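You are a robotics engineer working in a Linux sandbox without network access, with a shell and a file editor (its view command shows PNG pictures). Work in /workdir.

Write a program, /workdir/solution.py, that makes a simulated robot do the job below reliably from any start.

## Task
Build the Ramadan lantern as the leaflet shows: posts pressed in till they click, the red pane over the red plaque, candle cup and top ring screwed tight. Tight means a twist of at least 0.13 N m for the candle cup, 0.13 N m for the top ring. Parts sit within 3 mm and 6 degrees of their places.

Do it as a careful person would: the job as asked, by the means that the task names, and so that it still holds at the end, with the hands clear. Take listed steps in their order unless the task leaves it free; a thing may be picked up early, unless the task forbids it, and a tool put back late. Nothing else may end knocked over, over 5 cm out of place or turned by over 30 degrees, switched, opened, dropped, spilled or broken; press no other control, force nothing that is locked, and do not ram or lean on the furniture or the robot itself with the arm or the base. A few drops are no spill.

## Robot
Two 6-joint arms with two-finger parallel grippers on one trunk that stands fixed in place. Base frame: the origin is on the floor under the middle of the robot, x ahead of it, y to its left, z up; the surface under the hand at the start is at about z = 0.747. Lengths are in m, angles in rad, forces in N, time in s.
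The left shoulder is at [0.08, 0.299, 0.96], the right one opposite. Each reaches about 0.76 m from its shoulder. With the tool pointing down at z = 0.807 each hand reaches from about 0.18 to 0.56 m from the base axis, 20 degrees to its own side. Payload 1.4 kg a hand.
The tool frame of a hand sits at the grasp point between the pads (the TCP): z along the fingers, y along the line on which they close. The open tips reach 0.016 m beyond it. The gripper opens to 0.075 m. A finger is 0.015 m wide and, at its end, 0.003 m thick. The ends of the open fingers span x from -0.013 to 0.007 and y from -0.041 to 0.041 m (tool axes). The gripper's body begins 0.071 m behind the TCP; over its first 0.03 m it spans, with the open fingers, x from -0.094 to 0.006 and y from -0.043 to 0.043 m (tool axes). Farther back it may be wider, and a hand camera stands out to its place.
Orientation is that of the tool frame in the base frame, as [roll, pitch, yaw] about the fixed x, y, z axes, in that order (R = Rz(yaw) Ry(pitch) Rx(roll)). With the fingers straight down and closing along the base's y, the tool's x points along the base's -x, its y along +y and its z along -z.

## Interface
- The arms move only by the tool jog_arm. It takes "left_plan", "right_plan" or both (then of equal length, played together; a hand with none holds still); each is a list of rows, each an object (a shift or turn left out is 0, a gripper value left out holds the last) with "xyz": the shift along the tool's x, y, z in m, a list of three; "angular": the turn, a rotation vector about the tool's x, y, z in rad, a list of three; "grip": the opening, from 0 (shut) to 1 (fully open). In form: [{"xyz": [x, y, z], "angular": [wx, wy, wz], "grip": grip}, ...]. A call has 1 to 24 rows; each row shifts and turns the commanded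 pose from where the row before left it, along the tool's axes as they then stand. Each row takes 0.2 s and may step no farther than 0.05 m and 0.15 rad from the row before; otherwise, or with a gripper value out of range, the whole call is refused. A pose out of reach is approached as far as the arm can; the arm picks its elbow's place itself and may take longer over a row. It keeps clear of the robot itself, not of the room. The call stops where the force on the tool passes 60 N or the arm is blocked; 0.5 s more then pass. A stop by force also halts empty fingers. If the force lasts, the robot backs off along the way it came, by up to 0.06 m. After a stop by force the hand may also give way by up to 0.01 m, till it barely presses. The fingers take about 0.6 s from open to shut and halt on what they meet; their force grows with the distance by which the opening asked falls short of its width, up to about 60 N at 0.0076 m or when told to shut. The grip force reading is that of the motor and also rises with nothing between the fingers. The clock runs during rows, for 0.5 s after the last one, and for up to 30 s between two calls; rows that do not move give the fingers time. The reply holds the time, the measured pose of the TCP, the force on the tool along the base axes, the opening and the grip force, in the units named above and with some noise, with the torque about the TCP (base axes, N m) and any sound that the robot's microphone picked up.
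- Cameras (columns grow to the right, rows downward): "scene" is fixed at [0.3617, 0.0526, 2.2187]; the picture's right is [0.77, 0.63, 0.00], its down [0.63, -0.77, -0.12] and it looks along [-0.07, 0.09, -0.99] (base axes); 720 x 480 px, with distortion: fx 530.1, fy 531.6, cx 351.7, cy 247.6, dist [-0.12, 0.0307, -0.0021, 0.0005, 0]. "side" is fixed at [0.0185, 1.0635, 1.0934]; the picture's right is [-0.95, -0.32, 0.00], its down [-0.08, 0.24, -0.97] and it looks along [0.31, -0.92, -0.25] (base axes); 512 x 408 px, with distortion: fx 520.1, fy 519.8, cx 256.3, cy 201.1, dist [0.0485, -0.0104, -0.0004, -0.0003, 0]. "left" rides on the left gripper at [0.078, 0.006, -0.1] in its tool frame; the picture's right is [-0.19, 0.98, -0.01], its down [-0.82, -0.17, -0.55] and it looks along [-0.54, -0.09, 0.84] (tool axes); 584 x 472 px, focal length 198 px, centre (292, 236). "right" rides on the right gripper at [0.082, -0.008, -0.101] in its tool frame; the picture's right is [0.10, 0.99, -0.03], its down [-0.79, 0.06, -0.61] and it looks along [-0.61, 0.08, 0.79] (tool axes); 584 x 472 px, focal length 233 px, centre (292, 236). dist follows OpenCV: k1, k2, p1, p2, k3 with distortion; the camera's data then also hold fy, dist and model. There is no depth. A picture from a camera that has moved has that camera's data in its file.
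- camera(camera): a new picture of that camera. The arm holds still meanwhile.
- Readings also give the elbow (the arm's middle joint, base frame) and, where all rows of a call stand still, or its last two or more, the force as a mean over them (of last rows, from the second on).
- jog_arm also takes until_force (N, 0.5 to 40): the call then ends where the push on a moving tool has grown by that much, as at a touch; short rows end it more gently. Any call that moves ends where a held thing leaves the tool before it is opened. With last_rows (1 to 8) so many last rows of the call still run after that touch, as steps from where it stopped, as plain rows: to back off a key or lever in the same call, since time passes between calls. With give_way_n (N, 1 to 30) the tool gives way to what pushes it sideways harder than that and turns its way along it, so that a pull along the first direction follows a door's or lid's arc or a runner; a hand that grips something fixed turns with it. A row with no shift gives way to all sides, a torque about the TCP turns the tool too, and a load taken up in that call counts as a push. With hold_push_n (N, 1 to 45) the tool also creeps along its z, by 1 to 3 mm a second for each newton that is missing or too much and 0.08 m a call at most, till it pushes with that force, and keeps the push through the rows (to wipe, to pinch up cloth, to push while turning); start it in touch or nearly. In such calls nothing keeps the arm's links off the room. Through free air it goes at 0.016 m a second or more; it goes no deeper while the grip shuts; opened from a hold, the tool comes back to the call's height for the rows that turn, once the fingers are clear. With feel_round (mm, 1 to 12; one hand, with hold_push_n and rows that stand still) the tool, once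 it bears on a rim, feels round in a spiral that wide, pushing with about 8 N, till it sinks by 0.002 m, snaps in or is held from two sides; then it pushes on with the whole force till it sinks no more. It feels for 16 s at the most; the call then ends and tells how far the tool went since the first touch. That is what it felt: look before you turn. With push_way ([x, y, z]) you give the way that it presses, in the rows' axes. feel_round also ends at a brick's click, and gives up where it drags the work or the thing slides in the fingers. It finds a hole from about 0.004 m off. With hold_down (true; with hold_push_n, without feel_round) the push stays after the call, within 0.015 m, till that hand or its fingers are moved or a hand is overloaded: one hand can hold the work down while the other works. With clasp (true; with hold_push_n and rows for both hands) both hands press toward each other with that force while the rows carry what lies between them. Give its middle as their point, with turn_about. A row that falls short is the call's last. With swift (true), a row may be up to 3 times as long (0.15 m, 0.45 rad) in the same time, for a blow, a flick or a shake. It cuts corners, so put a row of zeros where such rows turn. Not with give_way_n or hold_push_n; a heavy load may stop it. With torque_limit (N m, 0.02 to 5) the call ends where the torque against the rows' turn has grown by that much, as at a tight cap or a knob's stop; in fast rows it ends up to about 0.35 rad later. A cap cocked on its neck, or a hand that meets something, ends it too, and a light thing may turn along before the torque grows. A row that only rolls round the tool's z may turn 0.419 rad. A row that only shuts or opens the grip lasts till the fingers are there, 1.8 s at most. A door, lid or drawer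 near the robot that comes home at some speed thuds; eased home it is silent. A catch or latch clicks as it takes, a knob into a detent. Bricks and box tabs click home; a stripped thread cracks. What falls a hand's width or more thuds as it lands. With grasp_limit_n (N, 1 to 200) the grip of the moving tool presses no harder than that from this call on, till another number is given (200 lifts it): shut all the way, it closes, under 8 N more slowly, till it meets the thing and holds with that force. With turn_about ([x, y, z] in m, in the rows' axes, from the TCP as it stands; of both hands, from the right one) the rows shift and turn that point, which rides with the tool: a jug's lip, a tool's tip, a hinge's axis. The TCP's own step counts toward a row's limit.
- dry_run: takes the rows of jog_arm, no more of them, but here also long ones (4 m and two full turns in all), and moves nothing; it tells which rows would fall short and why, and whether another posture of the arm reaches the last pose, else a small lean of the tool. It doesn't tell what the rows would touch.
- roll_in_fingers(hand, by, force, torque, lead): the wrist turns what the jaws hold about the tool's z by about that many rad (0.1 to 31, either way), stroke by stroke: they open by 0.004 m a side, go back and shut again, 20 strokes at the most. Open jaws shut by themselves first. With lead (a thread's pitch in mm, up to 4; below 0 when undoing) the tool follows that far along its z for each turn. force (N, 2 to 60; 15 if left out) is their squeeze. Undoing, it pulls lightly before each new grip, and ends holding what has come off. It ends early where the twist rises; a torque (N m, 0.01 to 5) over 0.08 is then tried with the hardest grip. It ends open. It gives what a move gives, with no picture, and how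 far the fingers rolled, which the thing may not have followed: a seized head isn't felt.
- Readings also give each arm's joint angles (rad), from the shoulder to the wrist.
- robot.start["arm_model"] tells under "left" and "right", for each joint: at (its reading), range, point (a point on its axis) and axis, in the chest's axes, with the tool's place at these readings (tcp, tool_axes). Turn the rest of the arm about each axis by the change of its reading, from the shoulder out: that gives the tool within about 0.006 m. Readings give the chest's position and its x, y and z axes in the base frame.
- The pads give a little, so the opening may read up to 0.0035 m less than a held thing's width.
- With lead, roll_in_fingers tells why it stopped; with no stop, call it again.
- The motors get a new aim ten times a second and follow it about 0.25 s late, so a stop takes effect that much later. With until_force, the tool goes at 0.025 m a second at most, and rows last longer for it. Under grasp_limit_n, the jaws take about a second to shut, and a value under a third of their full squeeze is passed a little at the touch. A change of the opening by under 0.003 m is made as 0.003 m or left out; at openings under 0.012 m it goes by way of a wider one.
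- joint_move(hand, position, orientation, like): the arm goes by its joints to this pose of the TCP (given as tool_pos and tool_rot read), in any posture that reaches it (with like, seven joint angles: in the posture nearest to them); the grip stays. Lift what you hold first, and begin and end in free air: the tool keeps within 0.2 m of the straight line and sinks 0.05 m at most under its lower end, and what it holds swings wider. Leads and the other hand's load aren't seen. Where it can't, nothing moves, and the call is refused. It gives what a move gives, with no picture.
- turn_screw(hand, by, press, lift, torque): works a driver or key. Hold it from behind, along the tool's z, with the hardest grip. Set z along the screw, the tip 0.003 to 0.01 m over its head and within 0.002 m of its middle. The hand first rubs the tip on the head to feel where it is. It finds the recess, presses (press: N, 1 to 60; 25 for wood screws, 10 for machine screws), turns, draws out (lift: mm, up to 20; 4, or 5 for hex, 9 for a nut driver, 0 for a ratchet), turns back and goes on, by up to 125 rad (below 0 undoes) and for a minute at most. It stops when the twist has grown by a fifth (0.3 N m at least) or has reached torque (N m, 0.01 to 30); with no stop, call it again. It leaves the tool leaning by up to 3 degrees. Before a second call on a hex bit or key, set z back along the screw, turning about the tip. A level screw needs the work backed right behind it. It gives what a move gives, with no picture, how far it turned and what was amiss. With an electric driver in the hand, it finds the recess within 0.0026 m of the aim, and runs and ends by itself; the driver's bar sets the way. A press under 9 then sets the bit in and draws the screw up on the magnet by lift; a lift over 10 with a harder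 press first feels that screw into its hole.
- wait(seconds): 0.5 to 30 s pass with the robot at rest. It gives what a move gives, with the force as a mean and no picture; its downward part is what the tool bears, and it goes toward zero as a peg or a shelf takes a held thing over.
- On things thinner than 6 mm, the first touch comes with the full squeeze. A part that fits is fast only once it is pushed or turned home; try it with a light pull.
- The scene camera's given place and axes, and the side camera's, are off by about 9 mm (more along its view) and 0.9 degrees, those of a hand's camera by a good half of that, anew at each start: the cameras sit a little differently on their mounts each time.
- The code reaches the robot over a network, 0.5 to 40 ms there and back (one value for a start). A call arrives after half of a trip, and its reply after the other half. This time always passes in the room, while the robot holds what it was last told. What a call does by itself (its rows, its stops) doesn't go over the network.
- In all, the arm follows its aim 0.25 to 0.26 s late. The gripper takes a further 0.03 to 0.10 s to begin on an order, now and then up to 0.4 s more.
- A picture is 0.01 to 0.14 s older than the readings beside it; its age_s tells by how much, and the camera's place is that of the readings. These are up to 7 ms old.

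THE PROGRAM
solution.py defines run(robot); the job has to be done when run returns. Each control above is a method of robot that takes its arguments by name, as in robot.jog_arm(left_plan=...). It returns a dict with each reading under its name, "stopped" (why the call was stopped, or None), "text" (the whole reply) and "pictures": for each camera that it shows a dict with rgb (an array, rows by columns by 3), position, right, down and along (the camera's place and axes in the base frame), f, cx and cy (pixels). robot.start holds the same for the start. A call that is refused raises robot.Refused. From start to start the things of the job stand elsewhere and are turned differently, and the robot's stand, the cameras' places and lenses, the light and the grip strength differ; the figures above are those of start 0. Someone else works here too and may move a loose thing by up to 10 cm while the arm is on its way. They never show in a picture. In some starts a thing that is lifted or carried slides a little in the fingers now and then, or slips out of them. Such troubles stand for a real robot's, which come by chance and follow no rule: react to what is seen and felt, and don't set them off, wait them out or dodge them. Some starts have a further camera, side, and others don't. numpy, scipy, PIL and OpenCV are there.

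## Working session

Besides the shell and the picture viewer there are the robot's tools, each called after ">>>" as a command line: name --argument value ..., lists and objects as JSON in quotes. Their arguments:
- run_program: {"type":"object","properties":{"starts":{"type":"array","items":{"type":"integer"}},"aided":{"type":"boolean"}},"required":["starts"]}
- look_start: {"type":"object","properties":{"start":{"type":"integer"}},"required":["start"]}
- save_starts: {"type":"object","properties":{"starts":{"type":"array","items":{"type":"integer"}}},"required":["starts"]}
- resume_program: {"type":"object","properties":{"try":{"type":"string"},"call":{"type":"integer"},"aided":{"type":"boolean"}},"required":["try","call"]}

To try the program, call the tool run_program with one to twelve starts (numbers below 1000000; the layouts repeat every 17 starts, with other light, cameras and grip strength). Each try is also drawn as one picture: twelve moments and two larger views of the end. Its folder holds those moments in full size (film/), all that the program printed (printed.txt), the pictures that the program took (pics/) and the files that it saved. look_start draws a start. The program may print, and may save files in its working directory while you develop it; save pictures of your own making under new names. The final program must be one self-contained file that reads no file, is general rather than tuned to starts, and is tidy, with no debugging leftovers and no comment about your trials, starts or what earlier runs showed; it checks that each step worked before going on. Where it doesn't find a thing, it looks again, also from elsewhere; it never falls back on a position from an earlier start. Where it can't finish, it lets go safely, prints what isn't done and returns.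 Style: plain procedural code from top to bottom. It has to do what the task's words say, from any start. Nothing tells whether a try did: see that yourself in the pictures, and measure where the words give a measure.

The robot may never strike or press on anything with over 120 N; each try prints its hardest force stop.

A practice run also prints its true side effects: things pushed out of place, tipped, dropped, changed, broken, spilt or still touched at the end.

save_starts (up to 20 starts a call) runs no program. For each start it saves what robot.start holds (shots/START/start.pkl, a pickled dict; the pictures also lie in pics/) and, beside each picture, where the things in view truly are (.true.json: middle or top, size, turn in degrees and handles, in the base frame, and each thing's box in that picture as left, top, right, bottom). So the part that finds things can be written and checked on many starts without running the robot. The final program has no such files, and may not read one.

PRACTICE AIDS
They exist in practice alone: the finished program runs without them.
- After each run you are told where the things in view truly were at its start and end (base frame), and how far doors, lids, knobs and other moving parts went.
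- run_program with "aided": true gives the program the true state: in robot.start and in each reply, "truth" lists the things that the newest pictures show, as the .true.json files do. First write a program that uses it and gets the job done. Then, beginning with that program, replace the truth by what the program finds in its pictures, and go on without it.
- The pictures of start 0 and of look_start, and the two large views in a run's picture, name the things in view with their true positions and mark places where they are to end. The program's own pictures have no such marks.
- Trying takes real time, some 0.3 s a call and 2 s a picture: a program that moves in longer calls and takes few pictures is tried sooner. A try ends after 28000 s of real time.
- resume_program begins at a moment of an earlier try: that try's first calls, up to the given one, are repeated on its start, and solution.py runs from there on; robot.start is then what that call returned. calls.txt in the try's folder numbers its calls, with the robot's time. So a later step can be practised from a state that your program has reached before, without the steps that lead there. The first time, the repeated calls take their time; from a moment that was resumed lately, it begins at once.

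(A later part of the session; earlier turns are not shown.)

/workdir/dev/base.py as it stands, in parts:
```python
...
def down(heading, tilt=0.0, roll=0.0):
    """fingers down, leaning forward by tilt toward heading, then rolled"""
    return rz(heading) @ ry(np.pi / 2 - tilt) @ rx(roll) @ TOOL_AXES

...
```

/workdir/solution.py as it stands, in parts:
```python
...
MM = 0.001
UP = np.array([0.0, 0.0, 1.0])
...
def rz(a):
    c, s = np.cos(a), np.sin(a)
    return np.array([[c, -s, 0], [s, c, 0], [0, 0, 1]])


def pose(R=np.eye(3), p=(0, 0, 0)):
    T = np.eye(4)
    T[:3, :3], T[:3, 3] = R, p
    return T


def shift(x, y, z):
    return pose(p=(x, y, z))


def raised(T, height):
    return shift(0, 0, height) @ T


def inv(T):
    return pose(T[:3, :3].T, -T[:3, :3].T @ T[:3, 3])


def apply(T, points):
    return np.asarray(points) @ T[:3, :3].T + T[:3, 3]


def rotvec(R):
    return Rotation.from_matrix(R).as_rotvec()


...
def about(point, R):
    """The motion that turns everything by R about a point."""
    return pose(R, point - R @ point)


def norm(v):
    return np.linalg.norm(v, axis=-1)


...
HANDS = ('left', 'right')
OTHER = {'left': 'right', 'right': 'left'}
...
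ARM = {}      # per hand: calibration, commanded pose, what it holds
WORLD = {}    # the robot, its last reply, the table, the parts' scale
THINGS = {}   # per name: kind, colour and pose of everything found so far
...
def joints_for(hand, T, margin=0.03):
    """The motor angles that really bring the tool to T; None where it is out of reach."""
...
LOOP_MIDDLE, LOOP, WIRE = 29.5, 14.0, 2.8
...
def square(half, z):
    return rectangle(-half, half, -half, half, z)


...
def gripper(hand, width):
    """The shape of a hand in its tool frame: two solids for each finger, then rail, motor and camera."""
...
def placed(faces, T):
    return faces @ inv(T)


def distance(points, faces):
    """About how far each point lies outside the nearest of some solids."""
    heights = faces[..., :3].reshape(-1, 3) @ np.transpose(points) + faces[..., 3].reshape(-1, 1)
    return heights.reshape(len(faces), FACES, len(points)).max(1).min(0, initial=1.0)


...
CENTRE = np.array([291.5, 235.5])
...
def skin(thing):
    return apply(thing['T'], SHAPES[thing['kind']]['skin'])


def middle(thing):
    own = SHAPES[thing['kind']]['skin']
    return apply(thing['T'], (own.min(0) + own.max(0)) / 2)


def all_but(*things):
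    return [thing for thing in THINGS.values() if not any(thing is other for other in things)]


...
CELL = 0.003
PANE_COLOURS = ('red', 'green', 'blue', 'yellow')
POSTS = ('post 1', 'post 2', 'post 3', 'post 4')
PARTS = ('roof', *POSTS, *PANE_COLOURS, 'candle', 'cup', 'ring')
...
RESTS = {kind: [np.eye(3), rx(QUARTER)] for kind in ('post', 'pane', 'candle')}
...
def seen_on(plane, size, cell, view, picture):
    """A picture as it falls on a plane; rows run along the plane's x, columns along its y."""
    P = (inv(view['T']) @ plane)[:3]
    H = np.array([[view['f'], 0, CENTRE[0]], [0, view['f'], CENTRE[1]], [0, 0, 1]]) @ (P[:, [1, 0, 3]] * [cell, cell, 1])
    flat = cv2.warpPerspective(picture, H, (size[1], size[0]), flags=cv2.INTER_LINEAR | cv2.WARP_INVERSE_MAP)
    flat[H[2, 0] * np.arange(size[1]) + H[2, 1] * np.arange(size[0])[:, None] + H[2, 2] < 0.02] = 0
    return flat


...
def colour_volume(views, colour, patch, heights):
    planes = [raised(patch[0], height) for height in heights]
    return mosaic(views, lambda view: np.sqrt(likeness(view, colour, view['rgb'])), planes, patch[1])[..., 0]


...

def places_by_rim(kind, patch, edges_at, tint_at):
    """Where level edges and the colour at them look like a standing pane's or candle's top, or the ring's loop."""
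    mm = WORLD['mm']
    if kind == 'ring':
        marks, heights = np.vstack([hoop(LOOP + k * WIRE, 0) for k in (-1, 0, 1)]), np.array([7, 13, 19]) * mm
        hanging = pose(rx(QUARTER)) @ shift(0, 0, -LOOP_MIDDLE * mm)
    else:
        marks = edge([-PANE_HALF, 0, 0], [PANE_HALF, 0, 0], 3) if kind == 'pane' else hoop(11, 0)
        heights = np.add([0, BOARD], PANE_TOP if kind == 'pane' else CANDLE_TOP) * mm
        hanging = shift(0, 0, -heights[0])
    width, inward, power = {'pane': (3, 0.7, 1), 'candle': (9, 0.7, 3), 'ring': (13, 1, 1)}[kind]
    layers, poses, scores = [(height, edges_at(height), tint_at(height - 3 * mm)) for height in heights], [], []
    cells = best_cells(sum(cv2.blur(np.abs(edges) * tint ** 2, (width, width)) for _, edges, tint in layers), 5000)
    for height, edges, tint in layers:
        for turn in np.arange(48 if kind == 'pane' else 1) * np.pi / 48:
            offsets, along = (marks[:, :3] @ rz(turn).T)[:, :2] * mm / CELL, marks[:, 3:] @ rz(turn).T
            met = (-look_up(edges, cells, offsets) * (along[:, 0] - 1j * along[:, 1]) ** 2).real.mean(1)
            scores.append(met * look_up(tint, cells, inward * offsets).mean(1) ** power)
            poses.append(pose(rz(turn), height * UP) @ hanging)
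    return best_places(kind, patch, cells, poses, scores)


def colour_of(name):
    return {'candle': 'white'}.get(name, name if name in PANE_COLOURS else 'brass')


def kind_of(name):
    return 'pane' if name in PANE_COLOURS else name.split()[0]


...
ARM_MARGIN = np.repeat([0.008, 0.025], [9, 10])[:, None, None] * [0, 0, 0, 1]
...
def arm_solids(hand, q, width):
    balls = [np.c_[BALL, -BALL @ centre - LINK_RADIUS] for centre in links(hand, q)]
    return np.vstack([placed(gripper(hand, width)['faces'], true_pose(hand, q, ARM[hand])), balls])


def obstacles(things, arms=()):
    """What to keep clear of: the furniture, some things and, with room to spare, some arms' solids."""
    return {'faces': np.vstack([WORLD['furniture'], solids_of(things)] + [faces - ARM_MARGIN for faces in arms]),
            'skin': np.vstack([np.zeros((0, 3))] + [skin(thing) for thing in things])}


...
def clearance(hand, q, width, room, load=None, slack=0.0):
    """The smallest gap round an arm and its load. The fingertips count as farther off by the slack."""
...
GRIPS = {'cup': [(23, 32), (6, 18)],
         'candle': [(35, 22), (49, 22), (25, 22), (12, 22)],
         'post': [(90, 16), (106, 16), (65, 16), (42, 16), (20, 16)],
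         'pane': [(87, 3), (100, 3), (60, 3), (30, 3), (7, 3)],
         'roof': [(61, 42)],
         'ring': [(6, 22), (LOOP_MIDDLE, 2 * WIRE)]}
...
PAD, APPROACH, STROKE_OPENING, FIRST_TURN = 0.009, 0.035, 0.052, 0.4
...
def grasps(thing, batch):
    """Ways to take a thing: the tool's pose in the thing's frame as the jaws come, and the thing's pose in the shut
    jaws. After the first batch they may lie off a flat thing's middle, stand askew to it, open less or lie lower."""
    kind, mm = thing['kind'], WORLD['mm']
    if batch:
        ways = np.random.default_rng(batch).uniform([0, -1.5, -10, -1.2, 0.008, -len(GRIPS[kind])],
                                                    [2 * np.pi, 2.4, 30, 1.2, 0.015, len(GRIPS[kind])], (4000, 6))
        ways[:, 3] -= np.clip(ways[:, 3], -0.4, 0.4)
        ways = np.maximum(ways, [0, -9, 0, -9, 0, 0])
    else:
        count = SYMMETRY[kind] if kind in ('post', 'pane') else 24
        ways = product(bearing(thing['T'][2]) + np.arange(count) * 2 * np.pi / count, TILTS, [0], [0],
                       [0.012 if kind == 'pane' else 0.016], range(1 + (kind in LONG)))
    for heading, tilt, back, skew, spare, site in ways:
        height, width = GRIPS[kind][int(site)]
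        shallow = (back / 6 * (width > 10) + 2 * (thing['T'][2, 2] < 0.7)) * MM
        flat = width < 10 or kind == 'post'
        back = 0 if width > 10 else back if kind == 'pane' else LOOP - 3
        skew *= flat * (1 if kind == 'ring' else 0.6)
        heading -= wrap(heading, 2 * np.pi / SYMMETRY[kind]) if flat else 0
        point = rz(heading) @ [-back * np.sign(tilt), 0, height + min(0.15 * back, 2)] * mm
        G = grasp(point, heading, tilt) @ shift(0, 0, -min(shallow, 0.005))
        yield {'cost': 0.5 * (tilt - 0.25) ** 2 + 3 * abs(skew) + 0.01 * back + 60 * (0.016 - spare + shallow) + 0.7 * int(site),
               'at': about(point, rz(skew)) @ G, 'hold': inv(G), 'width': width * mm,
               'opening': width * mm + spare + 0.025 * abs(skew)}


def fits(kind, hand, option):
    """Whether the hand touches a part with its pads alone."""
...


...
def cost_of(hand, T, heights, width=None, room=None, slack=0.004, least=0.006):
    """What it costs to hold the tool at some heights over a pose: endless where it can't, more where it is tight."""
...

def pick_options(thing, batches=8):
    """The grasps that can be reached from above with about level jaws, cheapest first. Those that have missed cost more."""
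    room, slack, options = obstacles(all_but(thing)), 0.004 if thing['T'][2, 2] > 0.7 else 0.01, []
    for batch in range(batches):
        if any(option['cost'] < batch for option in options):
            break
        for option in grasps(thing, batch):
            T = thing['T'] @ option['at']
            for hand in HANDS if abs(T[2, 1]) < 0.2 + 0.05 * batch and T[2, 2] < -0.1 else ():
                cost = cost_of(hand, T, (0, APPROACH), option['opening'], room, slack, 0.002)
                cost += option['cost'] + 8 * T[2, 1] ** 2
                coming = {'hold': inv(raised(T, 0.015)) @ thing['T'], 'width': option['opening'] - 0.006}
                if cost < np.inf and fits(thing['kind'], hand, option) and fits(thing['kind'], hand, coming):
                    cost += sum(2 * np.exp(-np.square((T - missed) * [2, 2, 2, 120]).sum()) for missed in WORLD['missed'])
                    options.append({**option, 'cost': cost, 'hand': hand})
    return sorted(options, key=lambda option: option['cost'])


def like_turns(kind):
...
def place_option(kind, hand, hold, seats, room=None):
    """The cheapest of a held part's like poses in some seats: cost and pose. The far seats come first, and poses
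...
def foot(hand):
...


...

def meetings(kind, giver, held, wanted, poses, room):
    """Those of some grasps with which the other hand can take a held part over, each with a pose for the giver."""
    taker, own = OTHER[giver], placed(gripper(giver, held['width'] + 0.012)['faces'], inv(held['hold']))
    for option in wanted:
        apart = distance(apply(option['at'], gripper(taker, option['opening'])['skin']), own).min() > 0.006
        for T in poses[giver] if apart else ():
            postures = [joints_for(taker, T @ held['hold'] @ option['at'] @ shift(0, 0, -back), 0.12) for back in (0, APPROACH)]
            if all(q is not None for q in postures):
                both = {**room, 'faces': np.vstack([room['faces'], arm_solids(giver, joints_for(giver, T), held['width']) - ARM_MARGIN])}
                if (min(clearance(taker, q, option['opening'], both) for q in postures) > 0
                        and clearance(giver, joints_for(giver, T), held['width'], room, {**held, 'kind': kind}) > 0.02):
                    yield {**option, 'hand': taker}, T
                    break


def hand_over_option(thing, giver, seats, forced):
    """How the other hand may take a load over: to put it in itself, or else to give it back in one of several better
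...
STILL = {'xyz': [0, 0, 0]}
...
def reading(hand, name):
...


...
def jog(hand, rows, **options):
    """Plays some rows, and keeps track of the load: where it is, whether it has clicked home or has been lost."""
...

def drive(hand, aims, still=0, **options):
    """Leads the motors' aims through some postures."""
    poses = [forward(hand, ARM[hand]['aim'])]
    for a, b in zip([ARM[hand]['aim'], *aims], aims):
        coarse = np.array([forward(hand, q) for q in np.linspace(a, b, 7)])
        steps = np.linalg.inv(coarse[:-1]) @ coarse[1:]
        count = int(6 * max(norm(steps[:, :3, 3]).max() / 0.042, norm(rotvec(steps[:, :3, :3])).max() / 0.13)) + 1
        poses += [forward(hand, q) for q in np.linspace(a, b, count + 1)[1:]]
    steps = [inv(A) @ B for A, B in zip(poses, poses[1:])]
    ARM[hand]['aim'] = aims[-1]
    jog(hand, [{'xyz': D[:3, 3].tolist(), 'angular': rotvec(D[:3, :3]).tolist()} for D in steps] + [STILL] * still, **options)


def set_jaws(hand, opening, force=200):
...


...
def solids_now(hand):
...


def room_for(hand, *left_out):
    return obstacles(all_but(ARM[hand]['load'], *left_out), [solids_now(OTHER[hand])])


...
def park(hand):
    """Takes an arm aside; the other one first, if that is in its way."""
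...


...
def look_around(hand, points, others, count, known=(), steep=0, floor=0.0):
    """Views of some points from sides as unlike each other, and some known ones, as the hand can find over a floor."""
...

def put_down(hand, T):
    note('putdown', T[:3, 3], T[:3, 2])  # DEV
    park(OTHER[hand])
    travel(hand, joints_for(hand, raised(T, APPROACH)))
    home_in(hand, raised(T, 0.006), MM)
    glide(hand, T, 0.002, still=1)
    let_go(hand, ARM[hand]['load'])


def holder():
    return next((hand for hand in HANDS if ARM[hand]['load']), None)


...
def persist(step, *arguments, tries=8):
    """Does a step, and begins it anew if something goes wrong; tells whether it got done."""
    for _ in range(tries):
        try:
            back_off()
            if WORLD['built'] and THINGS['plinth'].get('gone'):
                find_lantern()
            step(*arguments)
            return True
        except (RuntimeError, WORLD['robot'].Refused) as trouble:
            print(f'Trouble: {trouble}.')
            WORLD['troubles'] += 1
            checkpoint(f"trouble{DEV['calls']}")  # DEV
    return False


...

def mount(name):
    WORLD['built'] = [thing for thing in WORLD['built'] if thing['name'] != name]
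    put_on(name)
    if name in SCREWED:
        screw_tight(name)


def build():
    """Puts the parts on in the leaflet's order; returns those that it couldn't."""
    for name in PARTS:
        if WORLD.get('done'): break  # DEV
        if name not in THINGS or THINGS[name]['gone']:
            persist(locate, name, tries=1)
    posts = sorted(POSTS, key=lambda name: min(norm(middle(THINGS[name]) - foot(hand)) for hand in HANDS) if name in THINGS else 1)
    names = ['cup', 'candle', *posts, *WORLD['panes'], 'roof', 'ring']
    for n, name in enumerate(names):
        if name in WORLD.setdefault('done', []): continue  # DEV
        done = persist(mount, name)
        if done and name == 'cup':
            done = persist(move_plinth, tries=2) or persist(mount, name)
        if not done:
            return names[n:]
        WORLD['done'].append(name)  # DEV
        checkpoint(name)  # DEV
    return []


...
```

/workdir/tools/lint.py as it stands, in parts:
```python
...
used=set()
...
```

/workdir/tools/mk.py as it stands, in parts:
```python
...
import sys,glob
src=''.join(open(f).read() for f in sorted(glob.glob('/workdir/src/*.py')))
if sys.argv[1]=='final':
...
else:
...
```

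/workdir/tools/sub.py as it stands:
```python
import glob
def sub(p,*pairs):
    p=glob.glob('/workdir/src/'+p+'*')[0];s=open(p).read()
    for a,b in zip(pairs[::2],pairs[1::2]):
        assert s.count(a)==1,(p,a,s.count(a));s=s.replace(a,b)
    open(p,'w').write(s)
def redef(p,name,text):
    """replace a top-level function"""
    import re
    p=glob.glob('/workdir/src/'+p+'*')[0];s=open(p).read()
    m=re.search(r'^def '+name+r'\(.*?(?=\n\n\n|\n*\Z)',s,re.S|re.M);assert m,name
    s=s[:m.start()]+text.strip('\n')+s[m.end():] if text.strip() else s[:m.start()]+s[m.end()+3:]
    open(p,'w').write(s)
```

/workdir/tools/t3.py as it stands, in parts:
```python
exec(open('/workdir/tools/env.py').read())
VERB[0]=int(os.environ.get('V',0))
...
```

View /workdir/view/a.png

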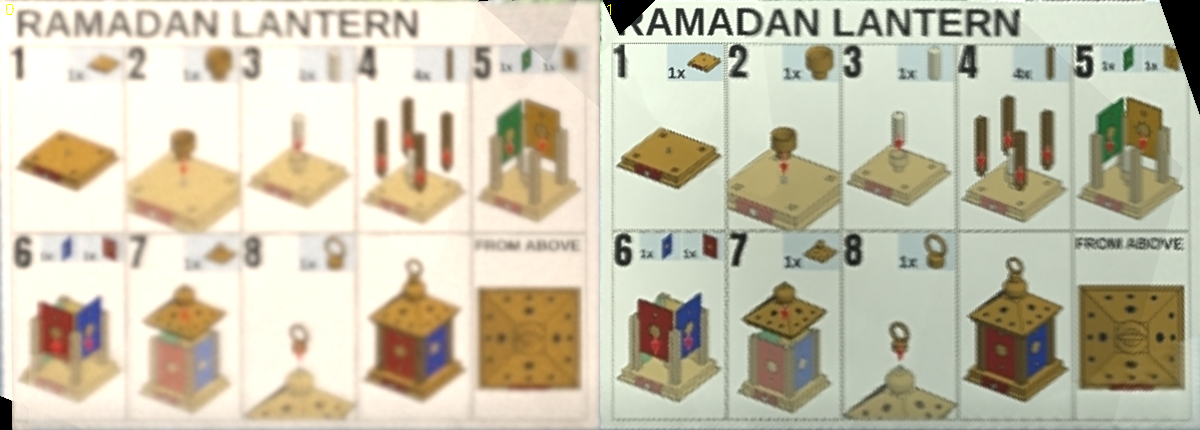

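```bash
cd /workdir && cat src/a_geometry.py src/c_calibration.py; python3 tools/mk.py final; python3 tools/lint.py | grep -v "unused local"; awk 'length>120 {print FNR": "$0}' solution.py
```

```text
"""Builds the Ramadan lantern with two arms.

The arms first calibrate themselves from their own pictures. Every part is then found by its colour and shape,
looked at again just before it is taken, and measured in the hand by both cameras before it is put in.
"""
from functools import cache
from itertools import islice, permutations, product, zip_longest

import cv2
import numpy as np
from scipy.ndimage import maximum_filter1d
from scipy.spatial import ConvexHull
from scipy.spatial.transform import Rotation

# ---------------------------------------------------------------- geometry

MM = 0.001
UP = np.array([0.0, 0.0, 1.0])
QUARTER = np.pi / 2


def rx(a):
    c, s = np.cos(a), np.sin(a)
    return np.array([[1, 0, 0], [0, c, -s], [0, s, c]])


def ry(a):
    c, s = np.cos(a), np.sin(a)
    return np.array([[c, 0, s], [0, 1, 0], [-s, 0, c]])


def rz(a):
    c, s = np.cos(a), np.sin(a)
    return np.array([[c, -s, 0], [s, c, 0], [0, 0, 1]])


def pose(R=np.eye(3), p=(0, 0, 0)):
    T = np.eye(4)
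    T[:3, :3], T[:3, 3] = R, p
    return T


def shift(x, y, z):
    return pose(p=(x, y, z))


def raised(T, height):
    return shift(0, 0, height) @ T


def inv(T):
    return pose(T[:3, :3].T, -T[:3, :3].T @ T[:3, 3])


def apply(T, points):
    return np.asarray(points) @ T[:3, :3].T + T[:3, 3]


def rotvec(R):
    return Rotation.from_matrix(R).as_rotvec()


def rotmat(v):
    return cv2.Rodrigues(np.asarray(v, float))[0]


def nudge(x):
    """The pose given by a shift and a rotation vector."""
    return pose(rotmat(x[3:6]), x[:3])


def about(point, R):
    """The motion that turns everything by R about a point."""
    return pose(R, point - R @ point)


def norm(v):
    return np.linalg.norm(v, axis=-1)


def unit(v):
    return v / (norm(v)[..., None] + 1e-12)


def wrap(angle, period=2 * np.pi):
    return (angle + period / 2) % period - period / 2


def bearing(v):
    return np.arctan2(v[1], v[0])


def line(A, B, step=0.02, turn=0.1):
    """Poses on the straight way from A to B, without A."""
    v, d = rotvec(A[:3, :3].T @ B[:3, :3]), B[:3, 3] - A[:3, 3]
    n = int(max(1, np.ceil(norm(d) / step), np.ceil(norm(v) / turn)))
    return [pose(A[:3, :3] @ rotmat(v * k / n), A[:3, 3] + d * k / n) for k in range(1, n + 1)]


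# ---------------------------------------------------------------- the arms' kinematics

HANDS = ('left', 'right')
OTHER = {'left': 'right', 'right': 'left'}
FOOT = {'left': np.array([0.06, 0.3, 0.96]), 'right': np.array([0.06, -0.3, 0.96])}
WRIST = np.array([-0.044, 0.0, -0.1663])
TOOL_AXES = ry(QUARTER).round()
UPPER_ARM, FOREARM, FOREARM_BEND = 0.264, np.hypot(0.245, 0.06), np.arctan2(0.06, 0.245)
Q_LOW = np.array([-2.58, -1.536, 0.035, -1.536, -1.536, -2.059])
Q_HIGH = np.array([2.58, 2.059, 3.054, 1.536, 1.536, 2.059])
LINK_MASS = np.array([0, 1.2, 0.9, 0.45, 0.35, 0.65])

ARM = {}      # per hand: calibration, commanded pose, what it holds
WORLD = {}    # the robot, its last reply, the table, the parts' scale
THINGS = {}   # per name: kind, colour and pose of everything found so far


def skeleton(q):
    """Places and axes of the six joints, seen from the arm's foot, and the tool's axes."""
    R = rz(q[0])
    shoulder, hinge = R[:, 0] * 0.02, R[:, 1]
    R = R @ ry(q[1])
    elbow = shoulder + R[:, 2] * UPPER_ARM
    R = R @ ry(q[2] - QUARTER)
    knuckle = elbow + R @ [0.245, 0, 0.06]
    R = R @ ry(q[3])
    wrist = knuckle + R[:, 0] * 0.074
    tool = R @ rz(q[4]) @ rx(q[5]) @ TOOL_AXES
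    places = np.array([shoulder, shoulder, elbow, knuckle, wrist, wrist])
    return places, np.array([UP, hinge, hinge, hinge, R[:, 2], tool[:, 2]]), tool


def forward(hand, q):
    places, _, R = skeleton(q)
    return pose(R, FOOT[hand] + places[5] - R @ WRIST)


def inverse(hand, T):
    """Joint angles for a tool pose, whatever their limits; None beyond the arm's length."""
    w = apply(T, WRIST) - FOOT[hand]
    M = rz(-bearing(w)) @ T[:3, :3] @ TOOL_AXES.T
    pitch = np.arctan2(-M[2, 0], M[0, 0])
    out, up = np.hypot(w[0], w[1]) - 0.02 - 0.074 * np.cos(pitch), w[2] + 0.074 * np.sin(pitch)
    c = (out ** 2 + up ** 2 - UPPER_ARM ** 2 - FOREARM ** 2) / (2 * UPPER_ARM * FOREARM)
    if abs(c) > 1:
        return None
    lean = np.arctan2(out, up) - np.arctan2(FOREARM * np.sqrt(1 - c * c), UPPER_ARM + FOREARM * c)
    elbow = np.arccos(c) + FOREARM_BEND
    return np.array([bearing(w), lean, elbow, pitch - lean - elbow + QUARTER,
                     np.arcsin(np.clip(M[1, 0], -1, 1)), np.arctan2(-M[1, 2], M[1, 1])])


def own_weight(q):
    """The torque that the arm's weight puts on each joint."""
    places, axes, _ = skeleton(q)
    middles = np.vstack([(places[:4] + places[1:5]) / 2, places[5] + 0.02 * axes[5], places[5] + 0.08 * axes[5]])
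    beyond = np.triu(np.ones((6, 6))) * LINK_MASS
    levers = beyond @ middles - beyond.sum(1)[:, None] * places
    return 9.81 * (levers[:, 0] * axes[:, 1] - levers[:, 1] * axes[:, 0])


def true_pose(hand, q, arm):
    """Where the tool really is when the motors read q."""
    return arm['base'] @ forward(hand, q + arm['offset'] + arm['flex'] * own_weight(q))


def joints_for(hand, T, margin=0.03):
    """The motor angles that really bring the tool to T; None where it is out of reach."""
    arm = ARM[hand]
    q = inverse(hand, inv(arm['base']) @ T)
    if q is None:
        return None
    q = q - arm['offset']
    q = q - arm['flex'] * own_weight(q - arm['flex'] * own_weight(q))
    within = np.all(q > Q_LOW + margin) and np.all(q < Q_HIGH - margin) and q[2] > FOREARM_BEND + 0.2 + margin
    return q if within else None


def pointing(heading, tilt=0.0, roll=0.0):
    """Tool axes: fingers down, leaning by tilt toward the heading, then rolled."""
    return rz(heading) @ ry(QUARTER - tilt) @ rx(roll) @ TOOL_AXES


# ---------------------------------------------------------------- calibration of both arms from their pictures

CENTRE = np.array([291.5, 235.5])
SIZE = np.array([584, 472])
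USUAL_FLEX = np.array([0, 0.0008, 0.0015, 0.006, 0.02, 0])
# How far each may be off: joint offsets, joint flex, camera mount (shift, turn), foot of the arm (shift, turn).
ARM_SPREAD = np.r_[[0.04] * 6, 1e-8, 0.0005, 0.001, 0.004, 0.012, 1e-8, np.repeat([0.006, 0.008, 0.015, 0.01], 3)]


def arm_from(x, hand):
    return {'offset': x[:6], 'flex': USUAL_FLEX + x[6:12], 'mount': ARM[hand]['bracket'] @ nudge(x[12:18]),
            'base': shift(*FOOT[hand]) @ nudge(x[18:24]) @ shift(*-FOOT[hand])}


def lens_poses(views, x):
    arms = {hand: arm_from(part, hand) for hand, part in zip(HANDS, x.reshape(2, -1))}
    return np.array([true_pose(v['hand'], v['q'], arms[v['hand']]) @ arms[v['hand']]['mount'] for v in views])


def features(view):
    sift = cv2.SIFT_create(nfeatures=900, contrastThreshold=0.015, enable_precise_upscale=True)
    keys, looks = sift.detectAndCompute(cv2.cvtColor(view['rgb'], cv2.COLOR_RGB2GRAY), beside_gripper(view, 25))
    if len(keys) < 2:
        return np.zeros((2, 2)), np.zeros((2, 128), np.float32)
    return (np.array([k.pt for k in keys]) - CENTRE) / view['f'], np.sqrt(looks / looks.sum(1, keepdims=True))


def matches(one, other, found, found_other):
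    """Pairs of features in two views that look alike and agree with one motion of the camera."""
    likeness = found[1] @ found_other[1].T
    rows, best = np.arange(len(likeness)), likeness.argmax(1)
    first = likeness[rows, best]
    likeness[rows, best] = 0
    pairs = np.c_[rows, best][1 - first < 0.6 * (1 - likeness.max(1))]
    a, b = found[0][pairs[:, 0]], found_other[0][pairs[:, 1]]
    plane = unit(np.cross(rays(one, a * one['f'] + CENTRE), one['T'][:3, 3] - other['T'][:3, 3]))
    likely = (np.abs((plane * rays(other, b * other['f'] + CENTRE)).sum(1)) < 0.25) & (norm(a - b) > 0.02)
    if likely.sum() < 14:
        return []
    _, agree = cv2.findEssentialMat(a[likely], b[likely], np.eye(3), cv2.RANSAC, 0.99, 0.9 / one['f'], 100)
    return [] if agree is None or agree.sum() < 12 else pairs[likely][agree.ravel() > 0]


def sightings(views):
    """For the features seen in three views or more: the view, the feature's number and its place in the view."""
    found, parent, tracks = [features(view) for view in views], {}, {}

    def root(key):
        while parent.setdefault(key, key) != key:
            key = parent[key]
        return key

    for i, one in enumerate(views):
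        for j, other in enumerate(views[:i]):
            if norm(apply(one['T'], 0.3 * UP) - apply(other['T'], 0.3 * UP)) < 0.55:
                for a, b in matches(one, other, found[i], found[j]):
                    parent[root((i, a))] = root((j, b))
    for key in list(parent):
        tracks.setdefault(root(key), []).append(key)
    tracks = [t for t in tracks.values() if 3 <= len(t) == len({i for i, _ in t})]
    table = np.array([(i, n, *found[i][0][a]) for n, track in enumerate(tracks) for i, a in track])
    return table[:, 0].astype(int), table[:, 1].astype(int), table[:, 2:]


def bundle_adjust(views, x):
    """Fits both arms' errors, a little slack for each view, and the features' places to the sightings."""
    seen_in, point, seen_at = sightings(views)
    spread = np.r_[ARM_SPREAD[:18], [1e-8] * 6, ARM_SPREAD]
    prior = (0.3 / np.r_[spread, np.tile(np.repeat([0.0003, 0.001], 3), len(views))]) ** 2
    f = np.array([view['f'] for view in views])[seen_in, None]
    count, size, slack = point.max() + 1, 6 * len(views), np.zeros((len(views), 6))
    first = np.unique(point, return_index=True)[1]
    C = lens_poses(views, x)[seen_in[first]]
    middle = C[:, :3, 3].mean(0)
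    way = unit(np.einsum('nij,nj->ni', C[:, :3, :3], np.c_[seen_at[first], np.ones(count)]))
    X = np.c_[C[:, :3, 3] - middle + way * 0.3 / np.maximum(-way[:, 2:], 0.3), np.ones(count)]
    for turn in range(24):
        X, C = unit(X), lens_poses(views, x)
        if turn % 8 == 0:
            moved = [np.linalg.inv(C) @ lens_poses(views, x + 1e-5 * e) for e in np.eye(len(x))]
            chain = np.column_stack([np.c_[D[:, :3, 3], rotvec(D[:, :3, :3])].ravel() / 1e-5 for D in moved])
            chain = np.c_[chain, np.eye(size)]
        P = np.array([inv(c @ nudge(s)) @ shift(*middle) for c, s in zip(C, slack)])[seen_in, :3]
        Y = np.einsum('nij,nj->ni', P, X[point])
        depth = np.maximum(Y[:, 2:], 0.02)
        miss = (Y[:, :2] / depth - seen_at) * f
        weight = (Y[:, 2:] > 0.02) / np.hypot(1, norm(miss)[:, None] / max(0.4, 60 * 0.7 ** turn))
        by_ray = np.concatenate([np.tile(np.eye(2), (len(Y), 1, 1)), -(Y[:, :2] / depth)[..., None]], 2)
        by_ray *= (f * weight / depth)[..., None]
        by_point = by_ray @ P
        by_view = np.concatenate([-by_ray * X[point, 3, None, None], np.cross(by_ray, Y[:, None])], 2)
        stiff, pull = X[:, :, None] * X[:, None] * 1e6 + np.eye(4) * 30, np.zeros((count, 4))
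        np.add.at(stiff, point, by_point.transpose(0, 2, 1) @ by_point)
        np.add.at(pull, point, np.einsum('nij,ni->nj', by_point, miss * weight))
        soft = np.linalg.cholesky(np.linalg.inv(stiff))
        coupling = np.zeros((len(views), 6, count, 4))
        coupling[seen_in, :, point] = by_view.transpose(0, 2, 1) @ by_point @ soft[point]
        coupling, pull = coupling.reshape(size, -1), np.einsum('pij,pi->pj', soft, pull).ravel()
        if turn >= 3:
            H, g = np.zeros((len(views), 6, len(views), 6)), np.zeros((len(views), 6))
            np.add.at(H, (seen_in, slice(None), seen_in), by_view.transpose(0, 2, 1) @ by_view)
            np.add.at(g, seen_in, np.einsum('nij,ni->nj', by_view, miss * weight))
            H = chain.T @ (H.reshape(size, size) - coupling @ coupling.T) @ chain + np.diag(prior)
            step = -np.linalg.solve(H, chain.T @ (g.ravel() - coupling @ pull) + prior * np.r_[x, slack.ravel()])
            x, slack = x + step[:len(x)], slack + step[len(x):].reshape(-1, 6)
            pull = pull + (chain @ step) @ coupling
        X = X - np.einsum('pij,pj->pi', soft, pull.reshape(-1, 4))
    sure = (np.bincount(point[norm(miss) < 0.8], minlength=count) >= 3) & (X[:, 3] > 0.3)
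    note('bundle', len(views), 'points', count, 'median', np.median(norm(miss)), 'slack', slack.std(0) * 1000)  # DEV
    return x, X[sure, :3] / X[sure, 3:] + middle


def calibrate(views):
    """Calibrates both arms, places the views anew and returns the features' places."""
    WORLD['errors'], points = bundle_adjust(views, WORLD['errors'])
    for hand, x in zip(HANDS, WORLD['errors'].reshape(2, -1)):
        ARM[hand].update(arm_from(x, hand))
    place_views(views)
    return points


unused {'run'}
2148 lines; over 120: 25 max 141
693:     H = np.array([[view['f'], 0, CENTRE[0]], [0, view['f'], CENTRE[1]], [0, 0, 1]]) @ (P[:, [1, 0, 3]] * [cell, cell, 1])
780:         thing = {'kind': kind, 'T': patch[0] @ shift(*cells[i] * CELL, 0) @ poses[np.argmax([row[i] for row in scores])]}
782:         if (distance([middle(thing) + 0.01 * UP], taken)[0] > 0.008 and (distance(skin(thing), taken) < -0.002).mean() < 0.04
868:     poses = np.array([about(pivot, rz(k * np.pi / 10)) @ T for pivot in (apply(T, LOOP_MIDDLE * mm * UP), middle(thing)) for k in range(20)])
937:             places.append(places_by_rim(kind, patch, edges_at, lambda height: colour_volume(views, colour, patch, [height])[0]))
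1176:         yield {'cost': 0.5 * (tilt - 0.25) ** 2 + 3 * abs(skew) + 0.01 * back + 60 * (0.016 - spare + shallow) + 0.7 * int(site),
1201:     return np.inf if gap < least else max(map(strain, postures)) + np.interp(gap / MM, [0, 6, 9, 12, 18], [12, 2, 1.1, 0.5, 0])
1205:     """The grasps that can be reached from above with about level jaws, cheapest first. Those that have missed cost more."""
1217:                     cost += sum(2 * np.exp(-np.square((T - missed) * [2, 2, 2, 120]).sum()) for missed in WORLD['missed'])
1261:     for *spot, heading, tilt, roll in rng.uniform([0.3, 0.06, 0.1, -1.3, -0.3, -2], [1.1, 0.3, 0.3, 1.3, 2, 2], (5000, 6)):
1277:             postures = [joints_for(taker, T @ held['hold'] @ option['at'] @ shift(0, 0, -back), 0.12) for back in (0, APPROACH)]
1279:                 both = {**room, 'faces': np.vstack([room['faces'], arm_solids(giver, joints_for(giver, T), held['width']) - ARM_MARGIN])}
1294:     good = {hand: [way for way in ways[:200] if place_option(kind, hand, way['hold'], seats, room)[0] < 2] for hand in HANDS}
1307:     """The best way to set a load down on free table, so that it can be taken anew for some seats: cost and tool pose."""
1309:     ways = np.random.default_rng(0).uniform([0.35, 0.08, 0, 0, 0], [0.85, 0.38, 2 * np.pi, 2 * np.pi, len(RESTS[kind])], (9000, 5))
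1315:             cost = cost_of(hand, T, (0, APPROACH), thing['width'] + 0.012, room, 0.01) + 2 * abs(R[2, 0]) * (kind == 'ring')
1360:     options = {name: pick_options(THINGS[name]) for name in (*PANE_COLOURS, 'post 1', 'roof', 'candle') if name in THINGS}
1461:     jog(hand, [{'xyz': D[:3, 3].tolist(), 'angular': rotvec(D[:3, :3]).tolist()} for D in steps] + [STILL] * still, **options)
1636:     hands = sorted((hand for hand in HANDS if not ARM[hand]['load']), key=lambda hand: norm(points.mean(0) - foot(hand)))
1642:     return [thing for thing in all_but(*WORLD['built'], *(arm['load'] for arm in ARM.values())) if thing['kind'] in GRIPS]
1791:     while distance(jaws + back * way, own).min() < 0.01 and joints_for(hand, shift(*(back + 0.005) * way) @ T) is not None:
1822:     set_jaws(hand, STROKE_OPENING if thing['kind'] == 'ring' and thing['T'][2, 2] > 0.7 else reading(hand, 'width') + 0.012)
1990:     """Whether the twists of some steps, beyond what it takes to run a nut down, lie well over the 0.13 N m asked for."""
2034:     """Turns the cup or the ring, stroke by stroke, till it is tight. Half turns let the pads lie flat on the ring's loop."""
2132:     posts = sorted(POSTS, key=lambda name: min(norm(middle(THINGS[name]) - foot(hand)) for hand in HANDS) if name in THINGS else 1)
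```

```bash
cd /workdir && cp -r src view/src_039 && python3 - <<'E'
import sys;sys.path.insert(0,'/workdir/tools')
from sub import *
sub('a_','''looked at again just before it is taken, and measured in the hand by both cameras before it is put in.
"""''','''looked at again just before it is taken, and measured in the hand by both cameras before it is put in.

Poses are 4 x 4 matrices, mostly called T; postures are six joint angles, mostly called q. The records are dicts:
  a thing   has a name, a kind and a pose; 'gone' if it isn't surely there. Once taken, it has its pose in the tool
            ('hold'), the jaws' width on it, and 'fast' if it has clicked home or is on its thread.
  a view    is a hand camera's picture with the camera's pose, and the other arm's solids ('hands').
  an option is a grasp: the tool's pose in the thing's frame ('at'), the hold it leads to, the jaws' opening
            and width, and its cost.
  a room    is what to keep clear of: convex solids, given by their faces, and points on the things' skins.
"""''',
"""THINGS = {}   # per name: kind, colour and pose of everything found so far""","""THINGS = {}   # per name: everything found so far""")
sub('e_',"""    H = np.array([[view['f'], 0, CENTRE[0]], [0, view['f'], CENTRE[1]], [0, 0, 1]]) @ (P[:, [1, 0, 3]] * [cell, cell, 1])
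""","""    H = np.array([[view['f'], 0, CENTRE[0]], [0, view['f'], CENTRE[1]], [0, 0, 1]]) @ P
""","""    P = (inv(view['T']) @ plane)[:3]
""","""    P = (inv(view['T']) @ plane)[:3, [1, 0, 3]] * [cell, cell, 1]
""",
"""        thing = {'kind': kind, 'T': patch[0] @ shift(*cells[i] * CELL, 0) @ poses[np.argmax([row[i] for row in scores])]}
        left[norm(cells - cells[i]) * CELL < 0.018] = 0
        if (distance([middle(thing) + 0.01 * UP], taken)[0] > 0.008 and (distance(skin(thing), taken) < -0.002).mean() < 0.04
                and""","""        rest = poses[np.argmax([row[i] for row in scores])]
        thing = {'kind': kind, 'T': patch[0] @ shift(*cells[i] * CELL, 0) @ rest}
        left[norm(cells - cells[i]) * CELL < 0.018] = 0
        if (distance([middle(thing) + 0.01 * UP], taken)[0] > 0.008
                and (distance(skin(thing), taken) < -0.002).mean() < 0.04
                and""",
"""    poses = np.array([about(pivot, rz(k * np.pi / 10)) @ T for pivot in (apply(T, LOOP_MIDDLE * mm * UP), middle(thing)) for k in range(20)])
""","""    pivots = apply(T, LOOP_MIDDLE * mm * UP), middle(thing)
    poses = np.array([about(pivot, rz(k * np.pi / 10)) @ T for pivot in pivots for k in range(20)])
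""",
"""            places.append(places_by_rim(kind, patch, edges_at, lambda height: colour_volume(views, colour, patch, [height])[0]))
""","""            places.append(places_by_rim(name, views, patch, edges_at))
""",
"""def places_by_rim(kind, patch, edges_at, tint_at):""","""def places_by_rim(name, views, patch, edges_at):""",
"""    mm = WORLD['mm']
    if kind == 'ring':
        marks""","""    kind, mm = kind_of(name), WORLD['mm']
    if kind == 'ring':
        marks""",
"""    layers, poses, scores = [(height, edges_at(height), tint_at(height - 3 * mm)) for height in heights], [], []
""","""    tints = colour_volume(views, colour_of(name), patch, heights - 3 * mm)
    layers, poses, scores = list(zip(heights, map(edges_at, heights), tints)), [], []
""")
sub('f_',"""        yield {'cost': 0.5 * (tilt - 0.25) ** 2 + 3 * abs(skew) + 0.01 * back + 60 * (0.016 - spare + shallow) + 0.7 * int(site),
               'at': about(point, rz(skew)) @ G, 'hold': inv(G), 'width': width * mm,
               'opening': width * mm + spare + 0.025 * abs(skew)}
""","""        oddness = 3 * abs(skew) + 0.01 * back + 60 * (0.016 - spare + shallow) + 0.7 * int(site)
        yield {'cost': 0.5 * (tilt - 0.25) ** 2 + oddness, 'at': about(point, rz(skew)) @ G, 'hold': inv(G),
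               'width': width * mm, 'opening': width * mm + spare + (0.011 if kind == 'post' else 0.025) * abs(skew)}
""",
'''    """Ways to take a thing: the tool's pose in the thing's frame as the jaws come, and the thing's pose in the shut
    jaws. After the first batch they may lie off a flat thing's middle, stand askew to it, open less or lie lower."""''',
'''    """Options for taking a thing. After the first batch the jaws may lie off a flat thing's middle, stand askew
    to it, open less or lie lower."""''',
"""    return np.inf if gap < least else max(map(strain, postures)) + np.interp(gap / MM, [0, 6, 9, 12, 18], [12, 2, 1.1, 0.5, 0])
""","""    tightness = np.interp(gap / MM, [-6, 6, 9, 12, 18], [22, 2, 1.1, 0.5, 0])
    return np.inf if gap < least else max(map(strain, postures)) + tightness
""",
"""    for *spot, heading, tilt, roll in rng.uniform([0.3, 0.06, 0.1, -1.3, -0.3, -2], [1.1, 0.3, 0.3, 1.3, 2, 2], (5000, 6)):
""","""    ways = rng.uniform([0.3, 0.06, 0.1, -1.3, -0.3, -2], [1.1, 0.3, 0.3, 1.3, 2, 2], (5000, 6))
    for *spot, heading, tilt, roll in ways:
""",
"""    good = {hand: [way for way in ways[:200] if place_option(kind, hand, way['hold'], seats, room)[0] < 2] for hand in HANDS}
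""","""    good = {hand: [way for way in ways[:200] if place_option(kind, hand, way['hold'], seats, room)[0] < 2]
            for hand in HANDS}
""",
'''    """The best way to set a load down on free table, so that it can be taken anew for some seats: cost and tool pose."""''',
'''    """The best way to set a load down on free table, to be taken anew for some seats: cost and tool pose."""''',
"""    ways = np.random.default_rng(0).uniform([0.35, 0.08, 0, 0, 0], [0.85, 0.38, 2 * np.pi, 2 * np.pi, len(RESTS[kind])], (9000, 5))
""","""    rng = np.random.default_rng(WORLD['troubles'])
    ways = rng.uniform([0.35, 0.08, 0, 0, 0], [0.85, 0.38, 2 * np.pi, 2 * np.pi, len(RESTS[kind])], (9000, 5))
""",
"""            cost = cost_of(hand, T, (0, APPROACH), thing['width'] + 0.012, room, 0.01) + 2 * abs(R[2, 0]) * (kind == 'ring')
""","""            cost = cost_of(hand, T, (0, APPROACH), thing['width'] + 0.012, room, 0.01)
            cost += 2 * abs(R[2, 0]) * (kind == 'ring')
""",
"""    options = {name: pick_options(THINGS[name]) for name in (*PANE_COLOURS, 'post 1', 'roof', 'candle') if name in THINGS}
    options = {name: found[:8] + found[8::len(found) // 8 + 1] for name, found in options.items() if found}
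""","""    names = [name for name in (*PANE_COLOURS, 'post 1', 'roof', 'candle') if name in THINGS]
    options = {name: pick_options(THINGS[name]) for name in names}
    options = {name: found[:8] + found[8::len(found) // 8 + 1] for name, found in options.items() if found}
""")
redef('f_','pick_options','''def pick_options(thing, batches=8):
    """The grasps that can be reached from above with about level jaws, cheapest first. Those like one that has
    missed cost more. Batch after batch is tried, with less and less room asked for, till a cheap one is found."""
    room, slack, options = obstacles(all_but(thing)), 0.004 if thing['T'][2, 2] > 0.7 else 0.01, []
    for batch in range(batches):
        if any(option['cost'] < batch for option in options):
            break
        for option in grasps(thing, batch):
            T = thing['T'] @ option['at']
            for hand in HANDS if abs(T[2, 1]) < 0.2 + 0.05 * batch and T[2, 2] < -0.1 else ():
                cost = cost_of(hand, T, (0, APPROACH), option['opening'], room, slack, 0.002 * min(1, 5 - batch))
                cost += option['cost'] + 8 * T[2, 1] ** 2
                cost += sum(2 * np.exp(-np.square((T - missed) * [2, 2, 2, 120]).sum()) for missed in WORLD['missed'])
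                coming = {'hold': inv(raised(T, 0.015)) @ thing['T'], 'width': option['opening'] - 0.006}
                if cost < np.inf and fits(thing['kind'], hand, option) and fits(thing['kind'], hand, coming):
                    options.append({**option, 'cost': cost, 'hand': hand})
    return sorted(options, key=lambda option: option['cost'])
''')
redef('f_','meetings','''def meetings(kind, giver, held, wanted, poses, room):
    """Those of some grasps with which the other hand can take a held part over, each with a pose for the giver."""
    taker, own = OTHER[giver], placed(gripper(giver, held['width'] + 0.012)['faces'], inv(held['hold']))
    for option in wanted:
        apart = distance(apply(option['at'], gripper(taker, option['opening'])['skin']), own).min() > 0.006
        coming = [held['hold'] @ option['at'] @ shift(0, 0, -back) for back in (0, APPROACH)]
        for T in poses[giver] if apart else ():
            postures = [joints_for(taker, T @ at, 0.12) for at in coming]
            if all(q is not None for q in postures):
                giving = joints_for(giver, T)
                faces = np.vstack([room['faces'], arm_solids(giver, giving, held['width']) - ARM_MARGIN])
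                if (min(clearance(taker, q, option['opening'], {**room, 'faces': faces}) for q in postures) > 0
                        and clearance(giver, giving, held['width'], room, {**held, 'kind': kind}) > 0.02):
                    yield {**option, 'hand': taker}, T
                    break
''')
sub('g_',"""    ARM[hand]['aim'] = aims[-1]
    jog(hand, [{'xyz': D[:3, 3].tolist(), 'angular': rotvec(D[:3, :3]).tolist()} for D in steps] + [STILL] * still, **options)
""","""    rows = [{'xyz': D[:3, 3].tolist(), 'angular': rotvec(D[:3, :3]).tolist()} for D in steps]
    ARM[hand]['aim'] = aims[-1]
    jog(hand, rows + [STILL] * still)
""","def drive(hand, aims, still=0, **options):","def drive(hand, aims, still=0):",
"""def room_for(hand, *left_out):
    return obstacles(all_but(ARM[hand]['load'], *left_out), [solids_now(OTHER[hand])])""","""def room_for(hand):
    return obstacles(all_but(ARM[hand]['load']), [solids_now(OTHER[hand])])""")
sub('h_',"""    hands = sorted((hand for hand in HANDS if not ARM[hand]['load']), key=lambda hand: norm(points.mean(0) - foot(hand)))
    park(OTHER[hands[0]])
    return look_around(hands[0], points, others, count, steep=steep, floor=floor)
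""","""    _, hand = min((norm(points.mean(0) - foot(hand)), hand) for hand in HANDS if not ARM[hand]['load'])
    park(OTHER[hand])
    return look_around(hand, points, others, count, steep=steep, floor=floor)
""",
"""    return [thing for thing in all_but(*WORLD['built'], *(arm['load'] for arm in ARM.values())) if thing['kind'] in GRIPS]
""","""    held = [arm['load'] for arm in ARM.values()]
    return [thing for thing in all_but(*WORLD['built'], *held) if thing['name'] in PARTS]
""",
"""    while distance(jaws + back * way, own).min() < 0.01 and joints_for(hand, shift(*(back + 0.005) * way) @ T) is not None:
""","""    while (distance(jaws + back * way, own).min() < 0.01
           and joints_for(hand, shift(*(back + 0.005) * way) @ T) is not None):
""",
"""    set_jaws(hand, STROKE_OPENING if thing['kind'] == 'ring' and thing['T'][2, 2] > 0.7 else reading(hand, 'width') + 0.012)
""","""    wide = thing['kind'] == 'ring' and thing['T'][2, 2] > 0.7
    set_jaws(hand, STROKE_OPENING if wide else reading(hand, 'width') + 0.012)
""",
'''    """Whether the twists of some steps, beyond what it takes to run a nut down, lie well over the 0.13 N m asked for."""''',
'''    """Whether the last steps' twists, beyond what it takes to run a nut down, are well over the 0.13 N m asked."""''',
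'''    """Turns the cup or the ring, stroke by stroke, till it is tight. Half turns let the pads lie flat on the ring's loop."""''',
'''    """Turns the cup or the ring, stroke by stroke, till it is tight, and checks that it has come down. The ring goes
    by half turns where the arm allows, since the pads hold it best flat on its loop."""''',
"""    posts = sorted(POSTS, key=lambda name: min(norm(middle(THINGS[name]) - foot(hand)) for hand in HANDS) if name in THINGS else 1)
    names = ['cup', 'candle', *posts, *WORLD['panes'], 'roof', 'ring']
""","""    names = ['cup', 'candle', *sorted(POSTS, key=remoteness), *WORLD['panes'], 'roof', 'ring']
""",
"""def build():""","""def remoteness(name):
    return min(norm(middle(THINGS[name]) - foot(hand)) for hand in HANDS) if name in THINGS else np.inf


def build():""",
"except (RuntimeError, WORLD['robot'].Refused) as trouble:","except (RuntimeError, ValueError, WORLD['robot'].Refused) as trouble:",
"""def mount(name):
""",'''def mount(name):
    """Puts a part on, unless it is seen to sit already, and screws it tight if it is a nut."""
''',
"""def put_down(hand, T):
""",'''def put_down(hand, T):
    """Lets go of the load with the tool at a pose."""
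''',
"""def holder():
""",'''def holder():
    """The hand that holds a part, or None."""
''')
import glob,re
for f in sorted(glob.glob('/workdir/src/*.py')):
    s=open(f).read().strip('\n')+'\n'
    open(f,'w').write(s if 'a_geo' in f else '\n\n'+s)
E
python3 tools/mk.py final; python3 tools/lint.py | grep -v "unused local"; awk 'length>120 {print FNR": "$0}' solution.py; grep -n "drive(" solution.py; python3 - <<'E'
import ast
t=ast.parse(open('/workdir/solution.py').read())
print([f"{n.name}:{n.end_lineno-n.lineno}" for n in t.body if isinstance(n,ast.FunctionDef) and not ast.get_docstring(n) and n.end_lineno-n.lineno>=2])
E
(timeout 560 python3 tools/t3.py 0 1 2 3 4 5 6 7 8 > /tmp/o0 2>&1 & timeout 560 python3 tools/t3.py 9 10 11 12 13 14 15 16 > /tmp/o1 2>&1; wait); cat /tmp/o0 /tmp/o1
```

```text
unused {'run'}
2180 lines; over 120: 0 max 120
1472:def drive(hand, aims, still=0):
1506:    drive(hand, aims_for(hand, line(ARM[hand]['goal'], T, step), force), still)
1512:    drive(hand, aims_for(hand, [about(point, rz(turn)) @ ARM[hand]['goal'] for turn in turns], force))
1554:        drive(hand, [b for a, b in zip([posture(hand), *way], way) if norm(b - a) > 1e-6], still)
1617:        drive(hand, [PARKED[hand]])
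1620:            drive(hand, [q], 2)
1622:        drive(hand, [PARKED[hand]])
['rx:2', 'ry:2', 'rz:2', 'pose:3', 'forward:2', 'circle:2', 'faces_of:2', 'hoop:2', 'arm_from:2', 'lens_poses:2', 'features:5', 'project:2', 'place_views:4', 'share_seen:2', 'middle:2', 'best_views:3', 'colour_volume:2', 'look_up:2', 'arm_solids:2', 'require:2', 'lens_pose:2', 'aims_for:4', 'look:6', 'wake:8', 'loose_parts:2', 'run:4']
0 56 cupstroke 3.6 [33s move 40 r [320, 484]] ye 1.7r25@100 gr 1.0r25 bl 1.7r35@100 re 1.0l25 ri 2.5l69 stroke 3.6
1 26 cupstroke 3.6 [15s move 161 r [336, 460]] gr 1.6r35@100 ye 0.7r25 bl 2.0r35 ri 4.3l104 gap14.6 y-0.00 lay 3.0 l75 up-0.2 (4s) stroke 3.2
2 31 cupstroke 3.6 [17s move 149 r [448, 386]] gr 0.7r25 bl 2.0r24@100 ye 0.8r25 re 0.7r25 ri 2.6l75 stroke 2.8
3 36 cupstroke 3.6 [12s move 85 r [352, 739]] gr 2.4l45@100 bl 2.1l45@100 ye 1.5l35@100 re 4.0l67 gap31.8 y-0.01 ->r68(7s) ->l35(5s) ri 2.3l82 stroke 3.6
4 37 cupstroke 3.6 [12s move 104 r [348, 784]] ca 4.7l63 gap2.1 y-0.00 ye 3.1l45@100 gap21.6 y0.00 gr 3.9l67 gap18.2 y0.00 ->r86@62(3s) ->l15(2s) bl 3.6l60 gap17.8 y0.00 ->r68@62(3s) ->l35(2s) re 2.6l45@100 ri 2.9l-58 stroke 3.2
5 59 cupstroke 3.6 [41s move 160 r [353, 437]] gr 2.4r24@100 bl 1.4r25 ye 1.1r15 re 1.0r15 ri 5.3l-61 gap-2.8 y0.28 stroke 3.6
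6 16 cupstroke 3.6 [9s move 89 r [330, 825]] bl 0.7l25 ye 2.3l45@100 gr 0.8l25 re 1.8l35 ri 2.0l75 stroke 3.6
7 25 cupstroke 3.6 [15s move 178 r [373, 460]] bl 1.0r25 gr 1.5r35@100 re 1.5r35@100 ri 5.2l-90 gap3.7 y0.00 lay 2.1 l82 up-0.2 (3s) stroke 2.8
8 25 cupstroke 3.6 [13s move 63 r [331, 780]] bl 1.5l27 ye 0.8l25 gr 3.3l52@100 gap29.6 y0.00 re 1.7l35 ri 10.5l73 gap-4.6 y0.40 stroke 3.2
9 43 cupstroke 3.6 [15s move 77 r [338, 768]] ca 0.9l45 ye 4.8l50 gap9.3 y-0.00 ->r-73(8s) ->l27(4s) gr 2.1l45@100 bl 5.1l68s11 gap12.1 y-0.00 ->r68(6s) ->l35(2s) re 1.6l35@100 ri 2.2l75 stroke 3.0
10 33 cupstroke 3.6 [20s move 126 r [353, 391]] ye 1.9r24@100 bl 0.7r25 re 1.2r25 ri 2.2l75 stroke 2.8
11 30 cupstroke 3.6 [20s move 147 r [344, 407]] ye 2.3r35@100 gr 1.1r25 re 0.8r25 ri 4.3l104 gap10.9 y-0.00 lay 2.6 r82 up0.1 (3s) stroke 3.2
12 13 cupstroke 2.0 [7s move 168 r [385, 476]] ye 2.0r35@100 gr 1.6r35@100 bl 1.0r25 re 0.9r25 ri 2.3l82 stroke 3.2
13 17 cupstroke 3.6 [12s move 149 r [368, 444]] bl 1.2r25 gr 0.9r25 ye 0.9r25 re 0.9r25 ri 2.3l90 stroke 3.6
14 18 cupstroke 3.6 [11s move 130 r [357, 415]] gr 1.4r25@100 bl 1.0r25 ye 1.0r25 re 1.0r25 ri 2.9l-41 stroke 3.6
15 32 cupstroke 3.6 [23s move 160 r [348, 400]] bl 0.9r15 ye 0.9r25 gr 0.8r25 re 0.8r25 ri 3.0l-60 gap3.7 y-0.10 stroke 3.6
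16 23 cupstroke 3.6 [16s move 194 r [350, 433]] gr 0.8r25 bl 0.7r25 ye 1.1r25 re 0.7r25 ri 2.4l82 stroke 3.2
```

```bash
cd /workdir && cp -r src view/src_040 && python3 tools/mk.py dev
```

```text
(no output)
```

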